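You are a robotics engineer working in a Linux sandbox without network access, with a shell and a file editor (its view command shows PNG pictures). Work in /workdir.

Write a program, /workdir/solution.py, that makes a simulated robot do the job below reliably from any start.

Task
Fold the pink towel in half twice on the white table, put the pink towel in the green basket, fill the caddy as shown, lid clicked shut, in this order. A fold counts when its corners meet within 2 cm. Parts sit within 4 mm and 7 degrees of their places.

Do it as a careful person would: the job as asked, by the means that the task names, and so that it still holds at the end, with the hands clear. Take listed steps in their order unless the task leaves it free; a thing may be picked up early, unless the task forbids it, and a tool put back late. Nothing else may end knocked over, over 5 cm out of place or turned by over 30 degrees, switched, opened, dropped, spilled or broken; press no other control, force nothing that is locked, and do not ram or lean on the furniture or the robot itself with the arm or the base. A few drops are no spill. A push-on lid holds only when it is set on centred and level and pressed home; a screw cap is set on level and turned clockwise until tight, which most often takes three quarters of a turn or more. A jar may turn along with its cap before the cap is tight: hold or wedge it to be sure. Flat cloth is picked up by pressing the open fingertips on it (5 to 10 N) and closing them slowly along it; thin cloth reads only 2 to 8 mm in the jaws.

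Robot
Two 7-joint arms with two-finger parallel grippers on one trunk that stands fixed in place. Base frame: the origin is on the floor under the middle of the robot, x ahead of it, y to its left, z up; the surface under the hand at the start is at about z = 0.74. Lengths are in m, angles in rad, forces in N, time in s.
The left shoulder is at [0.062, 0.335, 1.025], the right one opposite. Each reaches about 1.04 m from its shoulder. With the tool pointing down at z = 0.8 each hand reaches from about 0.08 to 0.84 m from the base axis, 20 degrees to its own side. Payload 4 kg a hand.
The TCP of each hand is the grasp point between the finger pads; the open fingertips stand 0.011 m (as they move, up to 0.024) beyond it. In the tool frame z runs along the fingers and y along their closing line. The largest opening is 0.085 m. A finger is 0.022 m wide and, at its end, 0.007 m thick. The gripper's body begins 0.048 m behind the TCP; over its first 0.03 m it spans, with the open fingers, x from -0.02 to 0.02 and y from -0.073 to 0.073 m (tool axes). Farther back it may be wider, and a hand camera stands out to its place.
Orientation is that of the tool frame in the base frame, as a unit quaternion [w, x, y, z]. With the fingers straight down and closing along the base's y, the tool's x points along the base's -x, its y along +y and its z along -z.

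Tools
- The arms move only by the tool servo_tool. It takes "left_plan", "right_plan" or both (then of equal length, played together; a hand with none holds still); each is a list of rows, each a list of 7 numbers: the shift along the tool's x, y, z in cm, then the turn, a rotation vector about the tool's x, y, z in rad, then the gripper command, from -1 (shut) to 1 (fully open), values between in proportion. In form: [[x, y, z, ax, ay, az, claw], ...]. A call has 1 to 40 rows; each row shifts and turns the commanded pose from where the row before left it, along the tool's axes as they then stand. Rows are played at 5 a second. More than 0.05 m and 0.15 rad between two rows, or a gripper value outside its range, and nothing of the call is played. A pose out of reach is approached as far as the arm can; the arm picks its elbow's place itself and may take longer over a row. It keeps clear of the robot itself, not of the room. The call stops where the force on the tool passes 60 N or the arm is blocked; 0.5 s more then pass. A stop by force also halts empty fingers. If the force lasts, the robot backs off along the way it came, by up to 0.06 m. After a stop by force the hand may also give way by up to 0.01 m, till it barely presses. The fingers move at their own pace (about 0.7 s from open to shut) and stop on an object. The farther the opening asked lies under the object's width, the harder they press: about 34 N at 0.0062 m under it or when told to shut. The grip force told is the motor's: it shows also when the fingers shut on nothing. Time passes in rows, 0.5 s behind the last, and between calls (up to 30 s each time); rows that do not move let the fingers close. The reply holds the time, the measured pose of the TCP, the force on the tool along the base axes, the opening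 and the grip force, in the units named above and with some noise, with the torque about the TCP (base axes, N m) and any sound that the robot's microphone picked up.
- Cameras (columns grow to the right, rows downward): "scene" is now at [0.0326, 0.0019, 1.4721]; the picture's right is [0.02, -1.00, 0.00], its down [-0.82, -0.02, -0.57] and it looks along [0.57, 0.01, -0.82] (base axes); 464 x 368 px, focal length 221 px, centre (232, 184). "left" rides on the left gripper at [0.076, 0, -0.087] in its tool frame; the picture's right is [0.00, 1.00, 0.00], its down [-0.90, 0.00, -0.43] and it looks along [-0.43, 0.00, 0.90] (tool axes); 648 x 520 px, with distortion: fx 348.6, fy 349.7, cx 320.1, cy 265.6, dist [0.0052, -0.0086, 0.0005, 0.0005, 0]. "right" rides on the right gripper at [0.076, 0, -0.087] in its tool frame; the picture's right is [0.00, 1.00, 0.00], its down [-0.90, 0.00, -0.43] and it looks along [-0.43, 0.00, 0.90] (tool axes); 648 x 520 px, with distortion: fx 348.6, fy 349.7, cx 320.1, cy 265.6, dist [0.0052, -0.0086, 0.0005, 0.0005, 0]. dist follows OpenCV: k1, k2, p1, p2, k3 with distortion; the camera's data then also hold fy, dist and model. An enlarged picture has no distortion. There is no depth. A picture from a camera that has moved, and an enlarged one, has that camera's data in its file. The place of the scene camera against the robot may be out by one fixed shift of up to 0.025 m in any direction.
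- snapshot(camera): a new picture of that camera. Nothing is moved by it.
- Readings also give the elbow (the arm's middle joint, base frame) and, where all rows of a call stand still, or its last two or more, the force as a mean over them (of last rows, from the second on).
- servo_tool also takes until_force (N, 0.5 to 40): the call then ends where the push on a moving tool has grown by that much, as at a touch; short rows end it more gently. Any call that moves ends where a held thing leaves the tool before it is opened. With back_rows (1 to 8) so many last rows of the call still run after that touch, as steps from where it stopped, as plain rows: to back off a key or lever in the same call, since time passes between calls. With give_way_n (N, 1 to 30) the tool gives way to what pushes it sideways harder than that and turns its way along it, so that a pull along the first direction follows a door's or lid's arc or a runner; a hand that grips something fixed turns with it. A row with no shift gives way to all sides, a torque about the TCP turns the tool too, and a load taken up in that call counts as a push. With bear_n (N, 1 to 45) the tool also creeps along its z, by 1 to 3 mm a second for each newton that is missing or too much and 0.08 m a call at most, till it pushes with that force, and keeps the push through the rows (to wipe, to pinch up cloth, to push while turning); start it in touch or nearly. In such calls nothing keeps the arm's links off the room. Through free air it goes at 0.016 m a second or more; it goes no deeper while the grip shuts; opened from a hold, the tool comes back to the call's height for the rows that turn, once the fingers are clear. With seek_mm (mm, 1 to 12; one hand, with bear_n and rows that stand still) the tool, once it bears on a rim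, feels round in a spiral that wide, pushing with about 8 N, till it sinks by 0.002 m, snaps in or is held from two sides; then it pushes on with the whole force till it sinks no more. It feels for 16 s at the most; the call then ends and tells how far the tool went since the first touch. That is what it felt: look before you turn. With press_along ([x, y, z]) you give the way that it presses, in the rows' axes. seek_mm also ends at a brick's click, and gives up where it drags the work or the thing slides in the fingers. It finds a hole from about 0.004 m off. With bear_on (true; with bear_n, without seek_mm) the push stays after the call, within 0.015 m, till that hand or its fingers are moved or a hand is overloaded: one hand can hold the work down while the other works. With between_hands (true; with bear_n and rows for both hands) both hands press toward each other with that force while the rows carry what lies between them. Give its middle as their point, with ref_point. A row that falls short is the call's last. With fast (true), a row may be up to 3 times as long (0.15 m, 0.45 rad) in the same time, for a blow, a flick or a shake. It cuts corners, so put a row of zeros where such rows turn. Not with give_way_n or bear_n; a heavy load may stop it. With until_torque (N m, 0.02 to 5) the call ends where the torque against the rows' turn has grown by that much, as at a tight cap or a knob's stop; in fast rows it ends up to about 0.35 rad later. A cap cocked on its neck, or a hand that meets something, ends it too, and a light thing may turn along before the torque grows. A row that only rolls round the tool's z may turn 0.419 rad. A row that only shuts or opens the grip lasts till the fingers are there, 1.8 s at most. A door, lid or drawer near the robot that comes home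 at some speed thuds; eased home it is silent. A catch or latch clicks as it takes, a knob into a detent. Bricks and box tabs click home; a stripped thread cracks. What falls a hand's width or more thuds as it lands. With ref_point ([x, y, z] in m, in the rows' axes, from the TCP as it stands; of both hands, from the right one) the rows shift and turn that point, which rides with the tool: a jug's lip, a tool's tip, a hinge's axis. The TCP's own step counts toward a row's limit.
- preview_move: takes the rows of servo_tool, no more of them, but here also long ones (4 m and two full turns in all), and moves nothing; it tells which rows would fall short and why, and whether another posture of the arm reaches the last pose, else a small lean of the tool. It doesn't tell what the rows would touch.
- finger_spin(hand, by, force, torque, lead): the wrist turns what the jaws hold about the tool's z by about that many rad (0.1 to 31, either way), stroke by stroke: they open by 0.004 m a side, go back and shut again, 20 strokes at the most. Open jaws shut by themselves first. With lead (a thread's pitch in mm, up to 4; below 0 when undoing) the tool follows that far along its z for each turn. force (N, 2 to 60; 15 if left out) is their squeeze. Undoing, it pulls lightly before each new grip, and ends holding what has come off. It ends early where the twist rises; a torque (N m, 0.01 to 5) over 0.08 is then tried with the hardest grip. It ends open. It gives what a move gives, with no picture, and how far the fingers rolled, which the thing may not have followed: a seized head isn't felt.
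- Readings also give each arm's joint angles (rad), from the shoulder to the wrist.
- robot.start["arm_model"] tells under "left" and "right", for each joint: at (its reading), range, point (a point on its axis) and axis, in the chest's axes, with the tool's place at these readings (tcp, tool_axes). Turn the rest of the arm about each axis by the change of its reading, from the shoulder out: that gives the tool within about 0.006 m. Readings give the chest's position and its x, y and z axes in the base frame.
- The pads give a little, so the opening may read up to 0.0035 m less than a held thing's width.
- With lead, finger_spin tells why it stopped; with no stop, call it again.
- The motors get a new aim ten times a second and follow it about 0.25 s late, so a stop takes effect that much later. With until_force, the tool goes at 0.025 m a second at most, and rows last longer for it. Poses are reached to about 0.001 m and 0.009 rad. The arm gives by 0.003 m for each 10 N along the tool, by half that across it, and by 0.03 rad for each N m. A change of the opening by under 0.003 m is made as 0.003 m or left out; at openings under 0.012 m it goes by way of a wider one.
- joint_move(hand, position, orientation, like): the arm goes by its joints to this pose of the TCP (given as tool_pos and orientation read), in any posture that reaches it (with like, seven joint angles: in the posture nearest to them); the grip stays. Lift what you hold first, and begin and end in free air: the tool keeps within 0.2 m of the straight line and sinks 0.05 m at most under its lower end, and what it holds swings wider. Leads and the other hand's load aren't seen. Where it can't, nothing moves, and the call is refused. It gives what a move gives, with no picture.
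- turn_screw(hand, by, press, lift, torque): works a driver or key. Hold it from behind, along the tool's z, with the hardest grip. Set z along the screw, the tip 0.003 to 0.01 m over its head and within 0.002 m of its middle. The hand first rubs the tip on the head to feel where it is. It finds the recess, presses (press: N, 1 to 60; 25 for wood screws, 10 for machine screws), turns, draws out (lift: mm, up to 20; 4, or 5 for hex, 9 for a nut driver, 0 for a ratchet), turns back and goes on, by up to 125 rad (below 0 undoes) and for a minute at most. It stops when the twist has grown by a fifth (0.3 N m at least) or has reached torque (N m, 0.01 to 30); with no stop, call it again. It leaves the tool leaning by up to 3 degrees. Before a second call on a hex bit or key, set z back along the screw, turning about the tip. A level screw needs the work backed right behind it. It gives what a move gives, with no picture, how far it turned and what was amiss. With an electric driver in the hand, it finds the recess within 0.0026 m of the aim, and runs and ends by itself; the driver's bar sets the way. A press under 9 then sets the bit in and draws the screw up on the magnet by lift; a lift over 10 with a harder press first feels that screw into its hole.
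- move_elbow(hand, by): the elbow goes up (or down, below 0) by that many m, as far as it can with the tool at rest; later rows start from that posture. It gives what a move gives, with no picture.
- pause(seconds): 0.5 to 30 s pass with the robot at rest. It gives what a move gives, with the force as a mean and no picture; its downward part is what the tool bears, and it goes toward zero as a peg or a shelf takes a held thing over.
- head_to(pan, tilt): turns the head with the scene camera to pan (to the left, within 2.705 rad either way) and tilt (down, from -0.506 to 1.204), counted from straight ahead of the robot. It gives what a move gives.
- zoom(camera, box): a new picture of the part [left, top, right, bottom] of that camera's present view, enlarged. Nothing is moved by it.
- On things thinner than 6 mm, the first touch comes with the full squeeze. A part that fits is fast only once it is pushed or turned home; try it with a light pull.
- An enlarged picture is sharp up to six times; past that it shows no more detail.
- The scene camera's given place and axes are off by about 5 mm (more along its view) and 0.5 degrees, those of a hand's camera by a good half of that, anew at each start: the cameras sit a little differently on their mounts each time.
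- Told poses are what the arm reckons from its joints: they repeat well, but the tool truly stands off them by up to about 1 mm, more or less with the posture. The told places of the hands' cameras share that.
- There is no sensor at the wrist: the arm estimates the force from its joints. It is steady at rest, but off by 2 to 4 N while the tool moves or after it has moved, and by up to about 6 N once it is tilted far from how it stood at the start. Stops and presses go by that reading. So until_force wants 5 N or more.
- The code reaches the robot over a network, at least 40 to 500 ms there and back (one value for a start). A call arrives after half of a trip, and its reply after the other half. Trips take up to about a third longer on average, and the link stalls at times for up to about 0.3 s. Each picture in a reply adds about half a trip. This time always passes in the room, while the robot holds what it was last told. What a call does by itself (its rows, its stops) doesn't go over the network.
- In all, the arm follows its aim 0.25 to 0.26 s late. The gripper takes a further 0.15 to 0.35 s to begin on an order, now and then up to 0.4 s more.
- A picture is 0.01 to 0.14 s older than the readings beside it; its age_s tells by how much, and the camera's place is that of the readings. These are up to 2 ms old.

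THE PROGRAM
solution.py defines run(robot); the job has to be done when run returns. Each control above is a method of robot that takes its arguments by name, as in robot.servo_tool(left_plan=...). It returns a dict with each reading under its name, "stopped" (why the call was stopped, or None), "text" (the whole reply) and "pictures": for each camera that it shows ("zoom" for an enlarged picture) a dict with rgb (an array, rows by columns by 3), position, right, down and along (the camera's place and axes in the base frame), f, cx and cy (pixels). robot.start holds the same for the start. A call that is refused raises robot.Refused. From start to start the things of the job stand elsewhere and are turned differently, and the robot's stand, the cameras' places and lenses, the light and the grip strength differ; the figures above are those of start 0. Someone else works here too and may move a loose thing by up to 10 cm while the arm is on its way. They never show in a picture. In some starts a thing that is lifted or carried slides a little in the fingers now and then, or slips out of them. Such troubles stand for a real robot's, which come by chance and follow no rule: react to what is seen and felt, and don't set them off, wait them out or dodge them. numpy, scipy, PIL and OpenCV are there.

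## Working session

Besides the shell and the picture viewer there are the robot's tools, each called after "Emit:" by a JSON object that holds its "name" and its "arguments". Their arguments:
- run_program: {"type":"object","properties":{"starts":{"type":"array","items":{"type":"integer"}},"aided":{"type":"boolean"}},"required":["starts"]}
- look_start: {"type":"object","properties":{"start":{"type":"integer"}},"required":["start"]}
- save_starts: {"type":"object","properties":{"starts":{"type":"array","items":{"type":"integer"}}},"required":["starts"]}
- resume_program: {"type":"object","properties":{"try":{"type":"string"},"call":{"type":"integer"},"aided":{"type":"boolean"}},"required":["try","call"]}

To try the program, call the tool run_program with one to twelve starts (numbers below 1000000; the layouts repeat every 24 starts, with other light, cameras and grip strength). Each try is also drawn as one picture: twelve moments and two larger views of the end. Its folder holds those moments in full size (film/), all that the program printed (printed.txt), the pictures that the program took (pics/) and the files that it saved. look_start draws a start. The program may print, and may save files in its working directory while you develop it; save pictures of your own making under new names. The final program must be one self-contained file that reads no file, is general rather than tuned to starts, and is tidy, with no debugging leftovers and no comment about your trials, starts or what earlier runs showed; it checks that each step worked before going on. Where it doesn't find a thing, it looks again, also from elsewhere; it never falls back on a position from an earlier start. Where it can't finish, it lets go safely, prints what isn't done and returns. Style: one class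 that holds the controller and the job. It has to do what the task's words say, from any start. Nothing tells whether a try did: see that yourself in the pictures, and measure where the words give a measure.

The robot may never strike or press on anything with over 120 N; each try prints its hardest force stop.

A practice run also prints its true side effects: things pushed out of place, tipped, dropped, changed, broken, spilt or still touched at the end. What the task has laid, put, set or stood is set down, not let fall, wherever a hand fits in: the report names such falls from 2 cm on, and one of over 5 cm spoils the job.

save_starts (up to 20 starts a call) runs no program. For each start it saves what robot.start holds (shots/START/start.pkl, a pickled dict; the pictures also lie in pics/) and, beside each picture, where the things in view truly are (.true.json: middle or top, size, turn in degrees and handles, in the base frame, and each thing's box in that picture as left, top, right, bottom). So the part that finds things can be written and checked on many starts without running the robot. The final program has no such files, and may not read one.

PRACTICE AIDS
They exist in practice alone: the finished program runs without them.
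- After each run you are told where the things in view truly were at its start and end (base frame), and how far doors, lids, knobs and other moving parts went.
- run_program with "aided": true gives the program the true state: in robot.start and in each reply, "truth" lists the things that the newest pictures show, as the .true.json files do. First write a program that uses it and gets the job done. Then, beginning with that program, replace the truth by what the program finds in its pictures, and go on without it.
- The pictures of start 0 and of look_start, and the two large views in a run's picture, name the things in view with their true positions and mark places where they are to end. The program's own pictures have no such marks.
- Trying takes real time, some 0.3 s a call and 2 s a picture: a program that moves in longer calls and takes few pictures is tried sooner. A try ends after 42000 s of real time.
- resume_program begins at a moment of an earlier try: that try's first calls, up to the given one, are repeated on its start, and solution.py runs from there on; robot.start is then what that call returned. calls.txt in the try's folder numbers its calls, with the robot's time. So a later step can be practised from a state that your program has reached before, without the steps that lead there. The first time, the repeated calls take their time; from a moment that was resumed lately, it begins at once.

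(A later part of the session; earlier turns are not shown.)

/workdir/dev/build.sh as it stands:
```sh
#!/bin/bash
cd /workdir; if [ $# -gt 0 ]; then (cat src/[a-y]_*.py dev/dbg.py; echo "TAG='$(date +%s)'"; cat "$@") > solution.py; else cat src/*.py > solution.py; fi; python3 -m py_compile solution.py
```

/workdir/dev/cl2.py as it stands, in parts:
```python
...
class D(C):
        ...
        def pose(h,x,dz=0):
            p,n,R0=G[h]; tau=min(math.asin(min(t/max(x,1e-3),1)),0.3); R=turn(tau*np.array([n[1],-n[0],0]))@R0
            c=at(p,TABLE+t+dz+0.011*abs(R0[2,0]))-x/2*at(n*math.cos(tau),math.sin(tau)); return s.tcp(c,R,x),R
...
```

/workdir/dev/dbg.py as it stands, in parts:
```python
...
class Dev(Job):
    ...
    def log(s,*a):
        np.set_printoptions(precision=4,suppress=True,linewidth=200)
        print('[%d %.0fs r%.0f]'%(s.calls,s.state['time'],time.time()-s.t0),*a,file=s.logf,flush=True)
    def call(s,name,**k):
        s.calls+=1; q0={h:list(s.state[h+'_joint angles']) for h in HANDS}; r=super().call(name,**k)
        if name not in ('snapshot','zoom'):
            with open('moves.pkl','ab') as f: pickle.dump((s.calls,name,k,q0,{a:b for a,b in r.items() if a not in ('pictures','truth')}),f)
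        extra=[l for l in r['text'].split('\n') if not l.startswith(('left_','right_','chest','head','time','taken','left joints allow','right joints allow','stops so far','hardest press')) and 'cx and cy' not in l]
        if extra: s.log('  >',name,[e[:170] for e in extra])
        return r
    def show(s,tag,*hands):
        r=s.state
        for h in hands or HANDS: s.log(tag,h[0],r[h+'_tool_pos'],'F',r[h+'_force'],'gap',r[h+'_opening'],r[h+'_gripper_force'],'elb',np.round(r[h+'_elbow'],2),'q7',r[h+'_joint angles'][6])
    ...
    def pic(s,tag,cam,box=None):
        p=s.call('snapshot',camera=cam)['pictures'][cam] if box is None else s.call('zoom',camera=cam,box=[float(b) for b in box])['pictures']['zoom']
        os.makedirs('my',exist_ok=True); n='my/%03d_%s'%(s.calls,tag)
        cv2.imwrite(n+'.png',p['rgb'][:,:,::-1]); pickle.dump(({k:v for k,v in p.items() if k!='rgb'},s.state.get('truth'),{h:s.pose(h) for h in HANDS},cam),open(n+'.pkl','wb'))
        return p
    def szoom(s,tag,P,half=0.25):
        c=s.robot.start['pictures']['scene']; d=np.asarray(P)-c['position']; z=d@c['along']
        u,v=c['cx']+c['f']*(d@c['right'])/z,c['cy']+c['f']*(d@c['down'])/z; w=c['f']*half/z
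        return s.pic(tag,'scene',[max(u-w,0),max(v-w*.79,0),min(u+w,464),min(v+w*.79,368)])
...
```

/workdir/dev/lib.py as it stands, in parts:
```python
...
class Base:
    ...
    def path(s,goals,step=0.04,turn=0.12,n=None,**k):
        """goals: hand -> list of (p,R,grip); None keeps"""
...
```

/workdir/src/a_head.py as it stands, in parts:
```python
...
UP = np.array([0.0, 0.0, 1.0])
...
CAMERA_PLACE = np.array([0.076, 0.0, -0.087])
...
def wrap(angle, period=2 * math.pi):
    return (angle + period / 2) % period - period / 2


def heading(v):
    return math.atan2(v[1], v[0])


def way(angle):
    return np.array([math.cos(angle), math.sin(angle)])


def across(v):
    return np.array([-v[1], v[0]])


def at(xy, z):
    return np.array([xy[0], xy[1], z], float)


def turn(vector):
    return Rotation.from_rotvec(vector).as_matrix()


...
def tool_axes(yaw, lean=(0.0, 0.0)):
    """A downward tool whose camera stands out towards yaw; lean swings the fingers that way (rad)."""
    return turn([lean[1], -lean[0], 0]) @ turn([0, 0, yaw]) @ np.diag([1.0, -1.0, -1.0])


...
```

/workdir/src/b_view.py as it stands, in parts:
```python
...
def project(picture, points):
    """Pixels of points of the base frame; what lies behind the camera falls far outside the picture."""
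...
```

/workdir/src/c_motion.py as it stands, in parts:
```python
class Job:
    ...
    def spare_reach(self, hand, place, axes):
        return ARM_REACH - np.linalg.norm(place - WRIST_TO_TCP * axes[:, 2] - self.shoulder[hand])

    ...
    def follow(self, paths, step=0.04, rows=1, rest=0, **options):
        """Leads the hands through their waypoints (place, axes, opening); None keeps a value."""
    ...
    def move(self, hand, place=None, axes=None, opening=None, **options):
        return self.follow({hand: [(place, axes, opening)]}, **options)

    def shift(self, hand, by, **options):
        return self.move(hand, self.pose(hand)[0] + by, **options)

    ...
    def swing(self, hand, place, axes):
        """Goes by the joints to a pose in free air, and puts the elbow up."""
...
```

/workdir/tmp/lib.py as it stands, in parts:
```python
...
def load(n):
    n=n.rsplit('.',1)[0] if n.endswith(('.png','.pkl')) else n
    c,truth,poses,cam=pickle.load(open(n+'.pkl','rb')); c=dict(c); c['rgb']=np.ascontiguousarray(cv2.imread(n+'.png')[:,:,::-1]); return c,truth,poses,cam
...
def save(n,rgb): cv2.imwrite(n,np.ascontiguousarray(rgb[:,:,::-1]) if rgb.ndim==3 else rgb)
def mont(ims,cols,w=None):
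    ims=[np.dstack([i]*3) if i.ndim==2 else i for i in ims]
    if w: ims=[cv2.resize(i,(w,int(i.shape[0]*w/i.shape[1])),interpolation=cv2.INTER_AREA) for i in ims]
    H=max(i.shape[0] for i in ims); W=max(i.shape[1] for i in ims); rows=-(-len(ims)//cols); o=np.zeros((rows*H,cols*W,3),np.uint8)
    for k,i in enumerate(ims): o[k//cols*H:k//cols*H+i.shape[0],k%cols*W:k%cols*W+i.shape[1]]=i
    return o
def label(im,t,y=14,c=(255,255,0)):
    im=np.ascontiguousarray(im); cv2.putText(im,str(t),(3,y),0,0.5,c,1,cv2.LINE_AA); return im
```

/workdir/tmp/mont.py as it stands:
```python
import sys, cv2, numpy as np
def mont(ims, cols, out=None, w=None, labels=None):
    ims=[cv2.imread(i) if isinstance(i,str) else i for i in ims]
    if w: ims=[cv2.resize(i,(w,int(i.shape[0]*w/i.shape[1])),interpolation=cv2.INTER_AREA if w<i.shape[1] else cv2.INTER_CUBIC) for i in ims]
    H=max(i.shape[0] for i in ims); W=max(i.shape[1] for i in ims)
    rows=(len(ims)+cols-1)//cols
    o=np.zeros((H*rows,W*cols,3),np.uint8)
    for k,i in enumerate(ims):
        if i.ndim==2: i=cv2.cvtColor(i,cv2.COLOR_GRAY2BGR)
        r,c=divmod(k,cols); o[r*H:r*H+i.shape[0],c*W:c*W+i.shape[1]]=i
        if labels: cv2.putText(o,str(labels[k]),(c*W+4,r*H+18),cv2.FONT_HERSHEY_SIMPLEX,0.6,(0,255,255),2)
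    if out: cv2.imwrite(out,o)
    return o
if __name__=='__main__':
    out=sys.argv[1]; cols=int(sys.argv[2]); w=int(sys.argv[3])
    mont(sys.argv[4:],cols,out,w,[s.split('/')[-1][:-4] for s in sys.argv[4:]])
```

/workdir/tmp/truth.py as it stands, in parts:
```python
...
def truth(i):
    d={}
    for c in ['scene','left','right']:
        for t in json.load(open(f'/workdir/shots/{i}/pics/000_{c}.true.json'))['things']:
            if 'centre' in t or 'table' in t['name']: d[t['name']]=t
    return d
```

View /workdir/tmp/m.png

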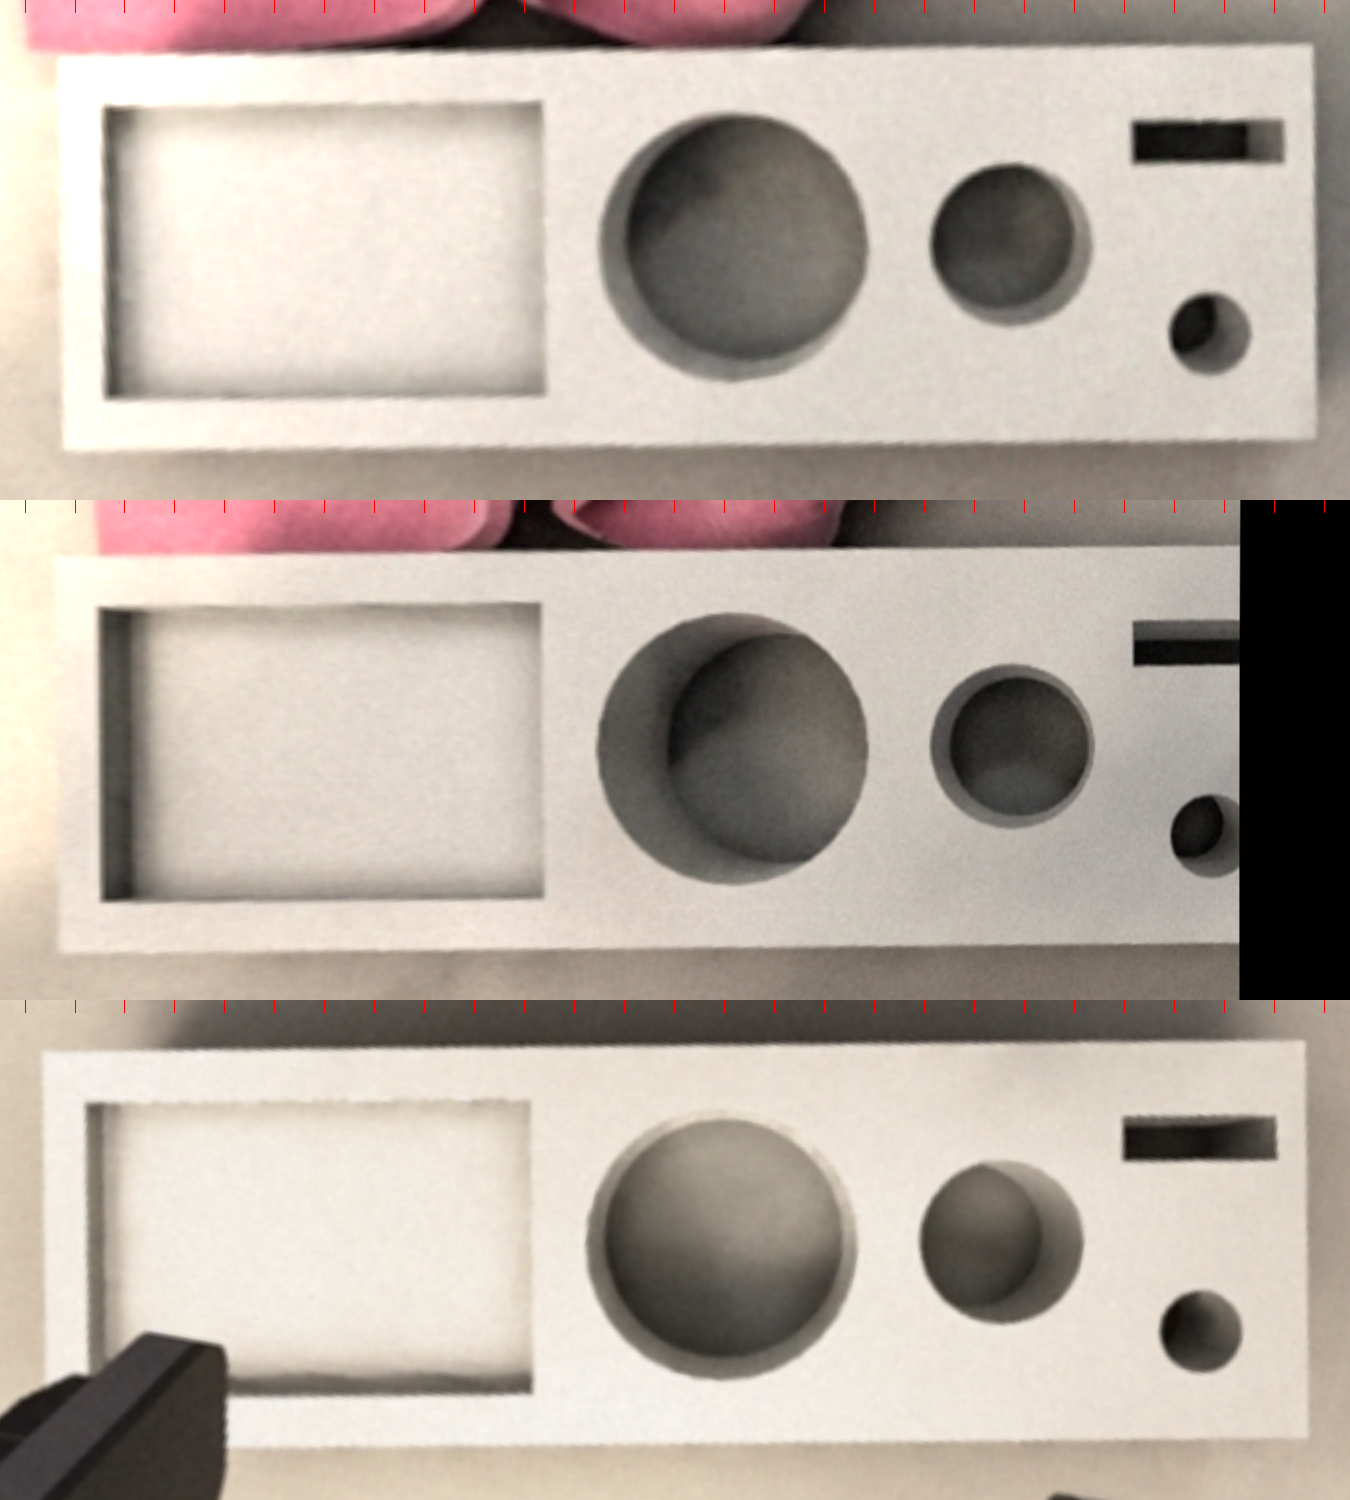

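```bash
cd /workdir
cat tmp/truth.py; cat tmp/zone.py; python3 - <<'E'
import sys; sys.path.insert(0,'tmp')
from truth import truth
import numpy as np, math
for i in range(24):
    T=truth(i)
    g=lambda n:[t for t in (T.values() if isinstance(T,dict) else T) if t['name']==n and 'centre' in t]
    tr=g('grey toiletries tray')[0]; a=math.radians(tr['yaw']+90); R=np.array([[math.cos(a),math.sin(a)],[-math.sin(a),math.cos(a)]])
    o='%2d tray %.2f %.2f %d |'%(i,*tr['centre'][:2],tr['yaw'])
    for n in ('blue soap dish','yellow soap','soap dish lid','red tooth mug','toothpaste tube','wooden comb','orange toothbrush'):
        t=g(n)
        if not t: o+=' ---------- |'; continue
        p=R@(np.array(t[0]['centre'][:2])-tr['centre'][:2]); o+=' %4d %4d %4d|'%(p[0]*1000,p[1]*1000,(t[0]['yaw']-tr['yaw']+180)%360-180)
    print(o)
E
```

```text
import json
def truth(i):
    d={}
    for c in ['scene','left','right']:
        for t in json.load(open(f'/workdir/shots/{i}/pics/000_{c}.true.json'))['things']:
            if 'centre' in t or 'table' in t['name']: d[t['name']]=t
    return d
import sys; sys.path.insert(0,'tmp')
from truth import truth
import numpy as np, cv2
from mont import mont
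def rect(t):
    a=np.radians(t['yaw']); c=np.array(t['centre'][:2]); s=np.array(t['size'][:2])/2
    R=np.array([[np.cos(a),-np.sin(a)],[np.sin(a),np.cos(a)]])
    return np.array([c+R@(s*k) for k in ((1,1),(1,-1),(-1,-1),(-1,1))])
ims=[]
for i in range(24):
    T=truth(i); xe=T['white table']['top'][0]-0.4; ty=T['white table']['top'][1]
    im=np.full((260,440,3),255,np.uint8); S=330
    P=lambda p:(int(220-(p[1]-0.0)*S),int(255-(p[0]-0.2)*S))
    cv2.line(im,P((xe,1)),P((xe,-1)),(0,0,0),1); cv2.line(im,P((0,ty+0.8)),P((1,ty+0.8)),(0,0,0),1)
    col={'green basket':(0,160,0),'grey toiletries tray':(90,90,90),'wash caddy':(200,0,200),'wash caddy leaflet':(0,160,160),'red tooth mug':(0,0,255),'toothpaste tube':(0,200,100),'wooden comb':(0,60,120),'orange toothbrush':(0,120,255),'blue soap dish':(255,0,0),'soap dish lid':(255,180,80),'yellow soap':(0,200,230)}
    for n,c in col.items():
        if n in T: cv2.polylines(im,[np.array([P(p) for p in rect(T[n])])],True,c,1)
    K=np.array(T['pink towel']['own_corners'])
    for k,p in enumerate(K): cv2.putText(im,str(k),(P(p)[0]-4,P(p)[1]+4),0,0.45,(150,80,255),2)
    b=rect(T['green basket']); t=rect(T['grey toiletries tray'])
    bs=b[np.argsort(b[:,1])[:2]]; ts=t[np.argsort(-t[:,1])[:2]]
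    f=lambda s,x: s[0,1]+(x-s[0,0])*(s[1,1]-s[0,1])/(s[1,0]-s[0,0])
    g=[f(bs,xe+d)-f(ts,xe+d) for d in (0.04,0.22)]
    cv2.putText(im,'%d gap %.2f %.2f'%(i,*g),(3,14),0,0.5,(0,0,0),1); cv2.rectangle(im,(0,0),(439,259),(0,0,0),1)
    ims.append(im)
mont(ims,4,'tmp/a.png')
 0 tray 0.52 -0.32 -102 |  -95   54    0|  -95  -58    0|   -2   63    6|  121   83 -124|    3 -136   85|   51  -60    0|  107  -75    0|
 1 tray 0.53 -0.36 -103 |  -95   53    0|  -95  -58    0|   -5   54    0|   99   84  129|   44  -16  -93|   53  -59    0|  107  -74    0|
 2 tray 0.45 -0.27 -86 |  -95   54    0|  -95  -57    0|    0   34  -80|  107   47   36|  133  191  168|   52  -60    0|  106  -75    0|
 3 tray 0.55 -0.13 -87 |  -95   54    0|  -94  -59    0|   19   48  150|   49  163 -103|  -33 -102 -114|   53  -59    0|  108  -73    0|
 4 tray 0.53 -0.27 -84 |  -94   54    0|  -94  -59    0|   -7   28  -80|  107   -7 -101|   -3  -78  173|   54  -59    0|  107  -74    0|
 5 tray 0.43 -0.28 -101 |  -95   54    0|  -95  -58    0|   -4   55    0|   90   54    0|    0  -26   15|   53  -59    0|  107  -75    0|
 6 tray 0.56 -0.27 -87 |  -94   56    0|  -95  -57    0|    0   22  111|  121   39  -45|  -15  -59    0|   53  -59    0|  107  -74    0|
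 7 tray 0.47 -0.32 -90 |  -94   54    0|  -94  -57    0|   33   39   32|   38  150 -180|  128   16  -37|   54  -60    0|  107  -75    0|
 8 tray 0.57 -0.36 -99 |  -95   54    0|  -95  -58    0|   -5   54    0|   89   55    0|  128  -29   56|   52  -59    0|  107  -75    0|
 9 tray 0.56 -0.35 -103 |  -94   55    0|  -94  -57    0|    2   63  -89|   99   82  -27|  118   -9   64|   53  -59    0|  107  -74    0|
10 tray 0.50 -0.25 -85 |  -95   54    0|  -94  -57    0|   -4   25  -84|  120   75  124|  112  163 -101|   49  -59    0|  107  -73    0|
11 tray 0.52 -0.32 -90 |  -95   54    0|  -95  -57    0|   13   20   -6|  121   64   98|   -5  -63  -34|   52  -61    0|  106  -76    0|
12 tray 0.46 -0.33 -91 |  -93   56    0|  -95  -56    0|   76   28   36|   27  155 -109|  -14  -72   -1|   53  -60    0|  107  -75    0|
13 tray 0.59 -0.24 -87 |  -94   55    0|  -95  -57    0|   -4   55    0|  104   72   68|   59  163   84|   53  -59    0|  107  -75    0|
14 tray 0.51 -0.26 -93 |  -95   55    0|  -95  -58    0|   -4   54    0|   81  191    6|   71   -6   98|   53  -59    0|  108  -74    0|
15 tray 0.49 -0.35 -96 |  -95   54    0|  -94  -58    0|   -4   54    0|  -11  185   83|  -37  -23  -89|   54  -59    0|  108  -74    0|
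16 tray 0.54 -0.34 -89 |  -95   54    0|  -95  -58    0|   -6   55    0|  115   31  -38|  -23  -74 -107|   52  -59    0|  107  -74    0|
17 tray 0.48 -0.04 -85 |  -95   55    0|  -95  -57    0|   -5   54    0|  119   -2 -149|    5  172  -46|   52  -59    0|  106  -75    0|
18 tray 0.55 0.02 -90 |  -95   54    0|  -95  -58    0|   -5   54    0|  121   40  136|  -32  -93  110|   52  -60    0|  106  -75    0|
19 tray 0.52 -0.31 -103 |  -95   53    0|  -94  -58    0|    7   36  135|  112   81   62|   -7  -83   51|   53  -59    0|  108  -73    0|
20 tray 0.52 -0.31 -88 |  -95   54    0|  -95  -58    0|   -5   54    0|   85   24   -4|  -15  -60    0|   53  -59    0|  107  -75    0|
21 tray 0.56 -0.35 -89 |  -94   55    0|  -95  -57    0|   18   26  165|  119   31 -113|  -37  170 -148|   52  -59    0|  106  -75    0|
22 tray 0.57 -0.36 -92 |  -95   54    0|  -95  -58    0|   10   54 -103|  117   22  160|  -26  -90  -54|   53  -59    0|  107  -74    0|
23 tray 0.42 -0.14 -85 |  -95   54    0|  -95  -57    0|   -5   54    0|   94   75  -64|  -15  -59    0|   52  -59    0|  107  -74    0|
```

```bash
cd /workdir; cat > dev/f1.py <<'E'
def tipz(w): return 0.011+(math.sqrt(0.05714**2-(w/2-0.0049)**2)-0.04304)*0.92
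PARTS=[('dish','blue soap dish',(-0.0717,0),0.056,0.010,0.076),('soap','yellow soap',(-0.0717,0),0.04,0.017,0.06),('lid','soap dish lid',(-0.0717,0),0.056,0.006,0.076),
 ('mug','red tooth mug',(0.0092,0),0.056,0.062,0.08),('tube','toothpaste tube',(0.0642,0),0.008,0.098,0.04),('comb','wooden comb',(0.103,0.02),0.006,0.125,0.026),('brush','orange toothbrush',(0.1033,-0.018),0.013,0.15,0.035)]
class F(Dev):
    h='right'
    def look(s,tag,target,dist,yaw,pitch=0.44,cam=True):
        R=tool_axes(yaw,pitch*way(yaw)); along=R@np.array([-0.43,0,0.903]); p=np.array(target)-dist*along-R@CAMERA_PLACE
        s.move(s.h,p,R,step=0.048); s.pic(tag,s.h)
    def near(s,p,yaw,per=math.pi,pref=None):
        az=heading(at(p,0)-s.shoulder[s.h]) if pref is None else pref; return az+wrap(yaw-az,per)
    def TT(s,name):
        t=s.T(name)
        if t is None: s.pic('sc','scene'); t=s.T(name)
        return t
def run(robot):
    s=F(robot); h='right'
    s.swing('left',np.array([0.38,0.25,1.08]),tool_axes(0)); s.swing('right',np.array([0.4,-0.3,1.08]),tool_axes(0)); s.call('head_to',pan=-0.35,tilt=0.96); s.pic('all','scene')
    tr=np.array(s.T('grey toiletries tray')['centre']); c=s.T('wash caddy'); s.move(h,at(np.array(c['centre'])-[0.15,0,0],1.03))
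    for k in range(2):
        s.pic('cad',h); c=s.TT('wash caddy'); cp=np.array(c['centre']); cy=math.radians(c['yaw']); az=heading(cp-s.shoulder[h]); y=s.near(cp,cy)
        for l in np.arange(0,0.6,0.05):
            R=tool_axes(y,l*way(y)*np.sign(way(y)@way(az)))
            if s.spare_reach(h,at(cp,0.88),R)>0: break
        s.move(h,at(cp,0.86),R)
    s.move(h,at(cp,0.759),step=0.03); s.move(h,opening=0,rest=2); s.show('caddy',h)
    Z=np.array([0.45,tr[1]-0.34]); R1=turn([0,0,-math.pi/2-cy])@R
    s.follow({h:[(at(cp,0.85),R,None),(at(cp-[0.12,0.03,0],1.02),R,None),(at(Z,1.02),R1,None),(at(Z,0.79),R1,None),(at(Z,0.759),R1,None)]})
    s.move(h,opening=0.085); s.shift(h,0.27*UP); s.swing(h,at(Z,1.03),tool_axes(0))
    for yaw in (0,-1.57,1.57): s.look('caddy',at(Z,0.776),0.25,yaw,0.3)
    s.move(h,at(Z,1.05)); s.swing(h,at(tr-[0.05,0,0],1.08),tool_axes(0))
    s.look('tray',at(tr,0.744),0.42,0); s.look('tray',at(tr+[0.03,0,0],0.78),0.42,0,0.9); s.szoom('trays',tr,0.25)
    for key,name,place,w,tip,wo in PARTS:
        s.pic('sc','scene'); t=s.TT(name); p=np.array(t['centre']); a=math.radians(t['yaw']); foot=t['foot_top_z'][0]; s.log('==',key,t)
        if key=='brush': yaw=s.near(p,a+math.pi/2)
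        elif key=='mug': yaw=0.3
        elif key in('dish','comb'): yaw=a+math.pi
        elif key=='soap': yaw=a+math.pi
        else: yaw=s.near(p,a)
        R=tool_axes(yaw); z=foot+tip+tipz(w)
        s.follow({h:[(at(s.pose(h)[0],1.02),None,None),(at(p,1.02),R,wo)]},step=0.048); s.pic(key+'_high',h)
        t=s.TT(name); p=np.array(t['centre'])
        s.move(h,at(p,max(z+0.07,0.85))); s.pic(key+'_near',h); t=s.TT(name); p=np.array(t['centre'])
        s.move(h,at(p,z),step=0.02); s.show('at',h); s.move(h,opening=max(w-0.008,0),rest=2); s.show('shut',h); s.pic(key+'_shut',h); s.log(s.T(name))
        s.move(h,at(p,z+0.05),step=0.015); s.move(h,at(p,z+0.2 if key not in('comb','brush') else z+0.19)); s.show('up',h); s.pic(key+'_up',h); t=s.TT(name); s.log(t)
        cad=np.array([*Z]); ca=-math.pi/2; a=math.radians(t['yaw'])
        sw=0 if key=='mug' else wrap(ca-a,math.pi)
        if key=='mug': sw=math.pi/2-yaw
        R1=tool_axes(yaw+sw); q=cad+place[0]*way(ca)+place[1]*across(way(ca))
        s.move(h,at(q,s.pose(h)[0][2]),R1); s.move(h,at(q,0.84+z-foot)); s.pic(key+'_over',h)
        for k in range(2):
            c=s.TT('wash caddy'); t=s.TT(name); s.log(c,t)
            if t is None or t['foot_top_z'][0]<0.77: s.log('LOST'); s.pic('lost','scene'); return
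            ca=math.radians(c['yaw']); q=np.array(c['centre'][:2])+place[0]*way(ca)+place[1]*across(way(ca)); P,R=s.pose(h)
            rim={'soap':0.788,'lid':0.797}.get(key,0.776); sw=0 if key=='mug' else wrap(ca-math.radians(t['yaw']),math.pi)
            s.move(h,P+at(q-t['centre'][:2],rim+0.006-t['foot_top_z'][0]),turn([0,0,sw])@R); s.pic(key+'_hover',h)
        s.log(s.T(name)); s.show('hover',h)
        st=s.shift(h,-0.05*UP,step=0.002,until_force=7); s.show('down',h); s.pic(key+'_down',h); s.log(s.T(name))
        s.move(h,opening=min(w+0.016,0.085),rest=1); s.shift(h,0.06*UP,step=0.02); s.pic(key+'_rel',h); s.log(s.T(name),s.T('wash caddy'))
        if key=='lid':
            t=s.TT(name); s.move(h,opening=0.02); s.move(h,at(t['centre'],t['foot_top_z'][1]+0.024+0.004)); 
            s.shift(h,-0.025*UP,step=0.001,until_force=40); s.show('press',h); s.shift(h,0.06*UP); s.pic('pressed',h); s.log(s.T(name))
    s.shift(h,0.1*UP); s.move(h,at(Z+[-0.1,0.2],1.08)); s.pic('end','scene'); s.szoom('end',at(Z,0.82),0.18)
    for P in PARTS: s.log(s.T(P[1]))
    s.log(s.T('wash caddy'))
E
dev/build.sh dev/f1.py; python3 - <<'E'
import sys; sys.path.insert(0,'/workdir/tmp')
from truth import truth
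for i in range(24):
    T=truth(i); c=T['wash caddy']; print(i,c['centre'],c['yaw'],T['pink towel']['own_corners'][3],T['pink towel']['top_z'])
E
```

```text
0 [0.661, -0.01, 0.758] -83.0 [0.621, -0.115, 0.744] 0.801
1 [0.582, -0.064, 0.758] -56.0 [0.584, 0.009, 0.8] 0.817
2 [0.575, 0.121, 0.758] 108.0 [0.529, 0.11, 0.754] 0.799
3 [0.633, 0.239, 0.758] -142.0 [0.672, 0.168, 0.744] 0.824
4 [0.599, -0.046, 0.758] -1.0 [0.571, -0.126, 0.746] 0.802
5 [0.557, 0.036, 0.758] -97.0 [0.491, -0.063, 0.797] 0.806
6 [0.665, 0.043, 0.758] 90.0 [0.619, -0.069, 0.789] 0.799
7 [0.552, -0.029, 0.758] 25.0 [0.497, -0.002, 0.78] 0.8
8 [0.65, -0.106, 0.758] 11.0 [0.712, -0.018, 0.749] 0.803
9 [0.641, -0.076, 0.758] -145.0 [0.629, -0.038, 0.806] 0.806
10 [0.614, 0.115, 0.758] 109.0 [0.603, 0.004, 0.745] 0.797
11 [0.594, -0.021, 0.758] 58.0 [0.528, -0.021, 0.8] 0.801
12 [0.586, 0.012, 0.758] -77.0 [0.563, -0.077, 0.767] 0.799
13 [0.703, 0.089, 0.758] 96.0 [0.638, 0.015, 0.744] 0.796
14 [0.583, 0.039, 0.758] -166.0 [0.566, 0.125, 0.75] 0.806
15 [0.533, 0.016, 0.758] 73.0 [0.541, -0.077, 0.783] 0.801
16 [0.645, 0.007, 0.758] 64.0 [0.682, -0.069, 0.77] 0.804
17 [0.53, 0.271, 0.758] 7.0 [0.566, 0.212, 0.771] 0.802
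18 [0.624, 0.263, 0.758] -139.0 [0.661, 0.222, 0.787] 0.811
19 [0.629, 0.034, 0.758] -96.0 [0.578, -0.05, 0.752] 0.799
20 [0.582, 0.01, 0.758] 114.0 [0.58, -0.093, 0.779] 0.796
21 [0.687, 0.014, 0.758] 101.0 [0.674, -0.138, 0.745] 0.801
22 [0.66, -0.008, 0.758] 106.0 [0.638, -0.078, 0.785] 0.8
23 [0.5, 0.143, 0.758] -109.0 [0.547, 0.114, 0.799] 0.813
```

```bash
cd /workdir; python3 - <<'E'
import sys; sys.path.insert(0,'tmp')
from lib import *
ims=[]
for i in range(24):
    S=pickle.load(open(f'shots/{i}/start.pkl','rb')); p=S['pictures']['scene']
    from truth import truth
    T=truth(i); c=np.array(T['pink towel']['centre']); u,v=project(p,c[None])[0].astype(int)
    im=np.pad(p['rgb'],((60,60),(90,90),(0,0)))[v+60-55:v+60+35,u+90-70:u+90+90]
    ims.append(label(cv2.resize(im,None,fx=3,fy=3,interpolation=cv2.INTER_CUBIC),i))
save('tmp/m.png',mont(ims,4))
E
```

```text
(no output)
```

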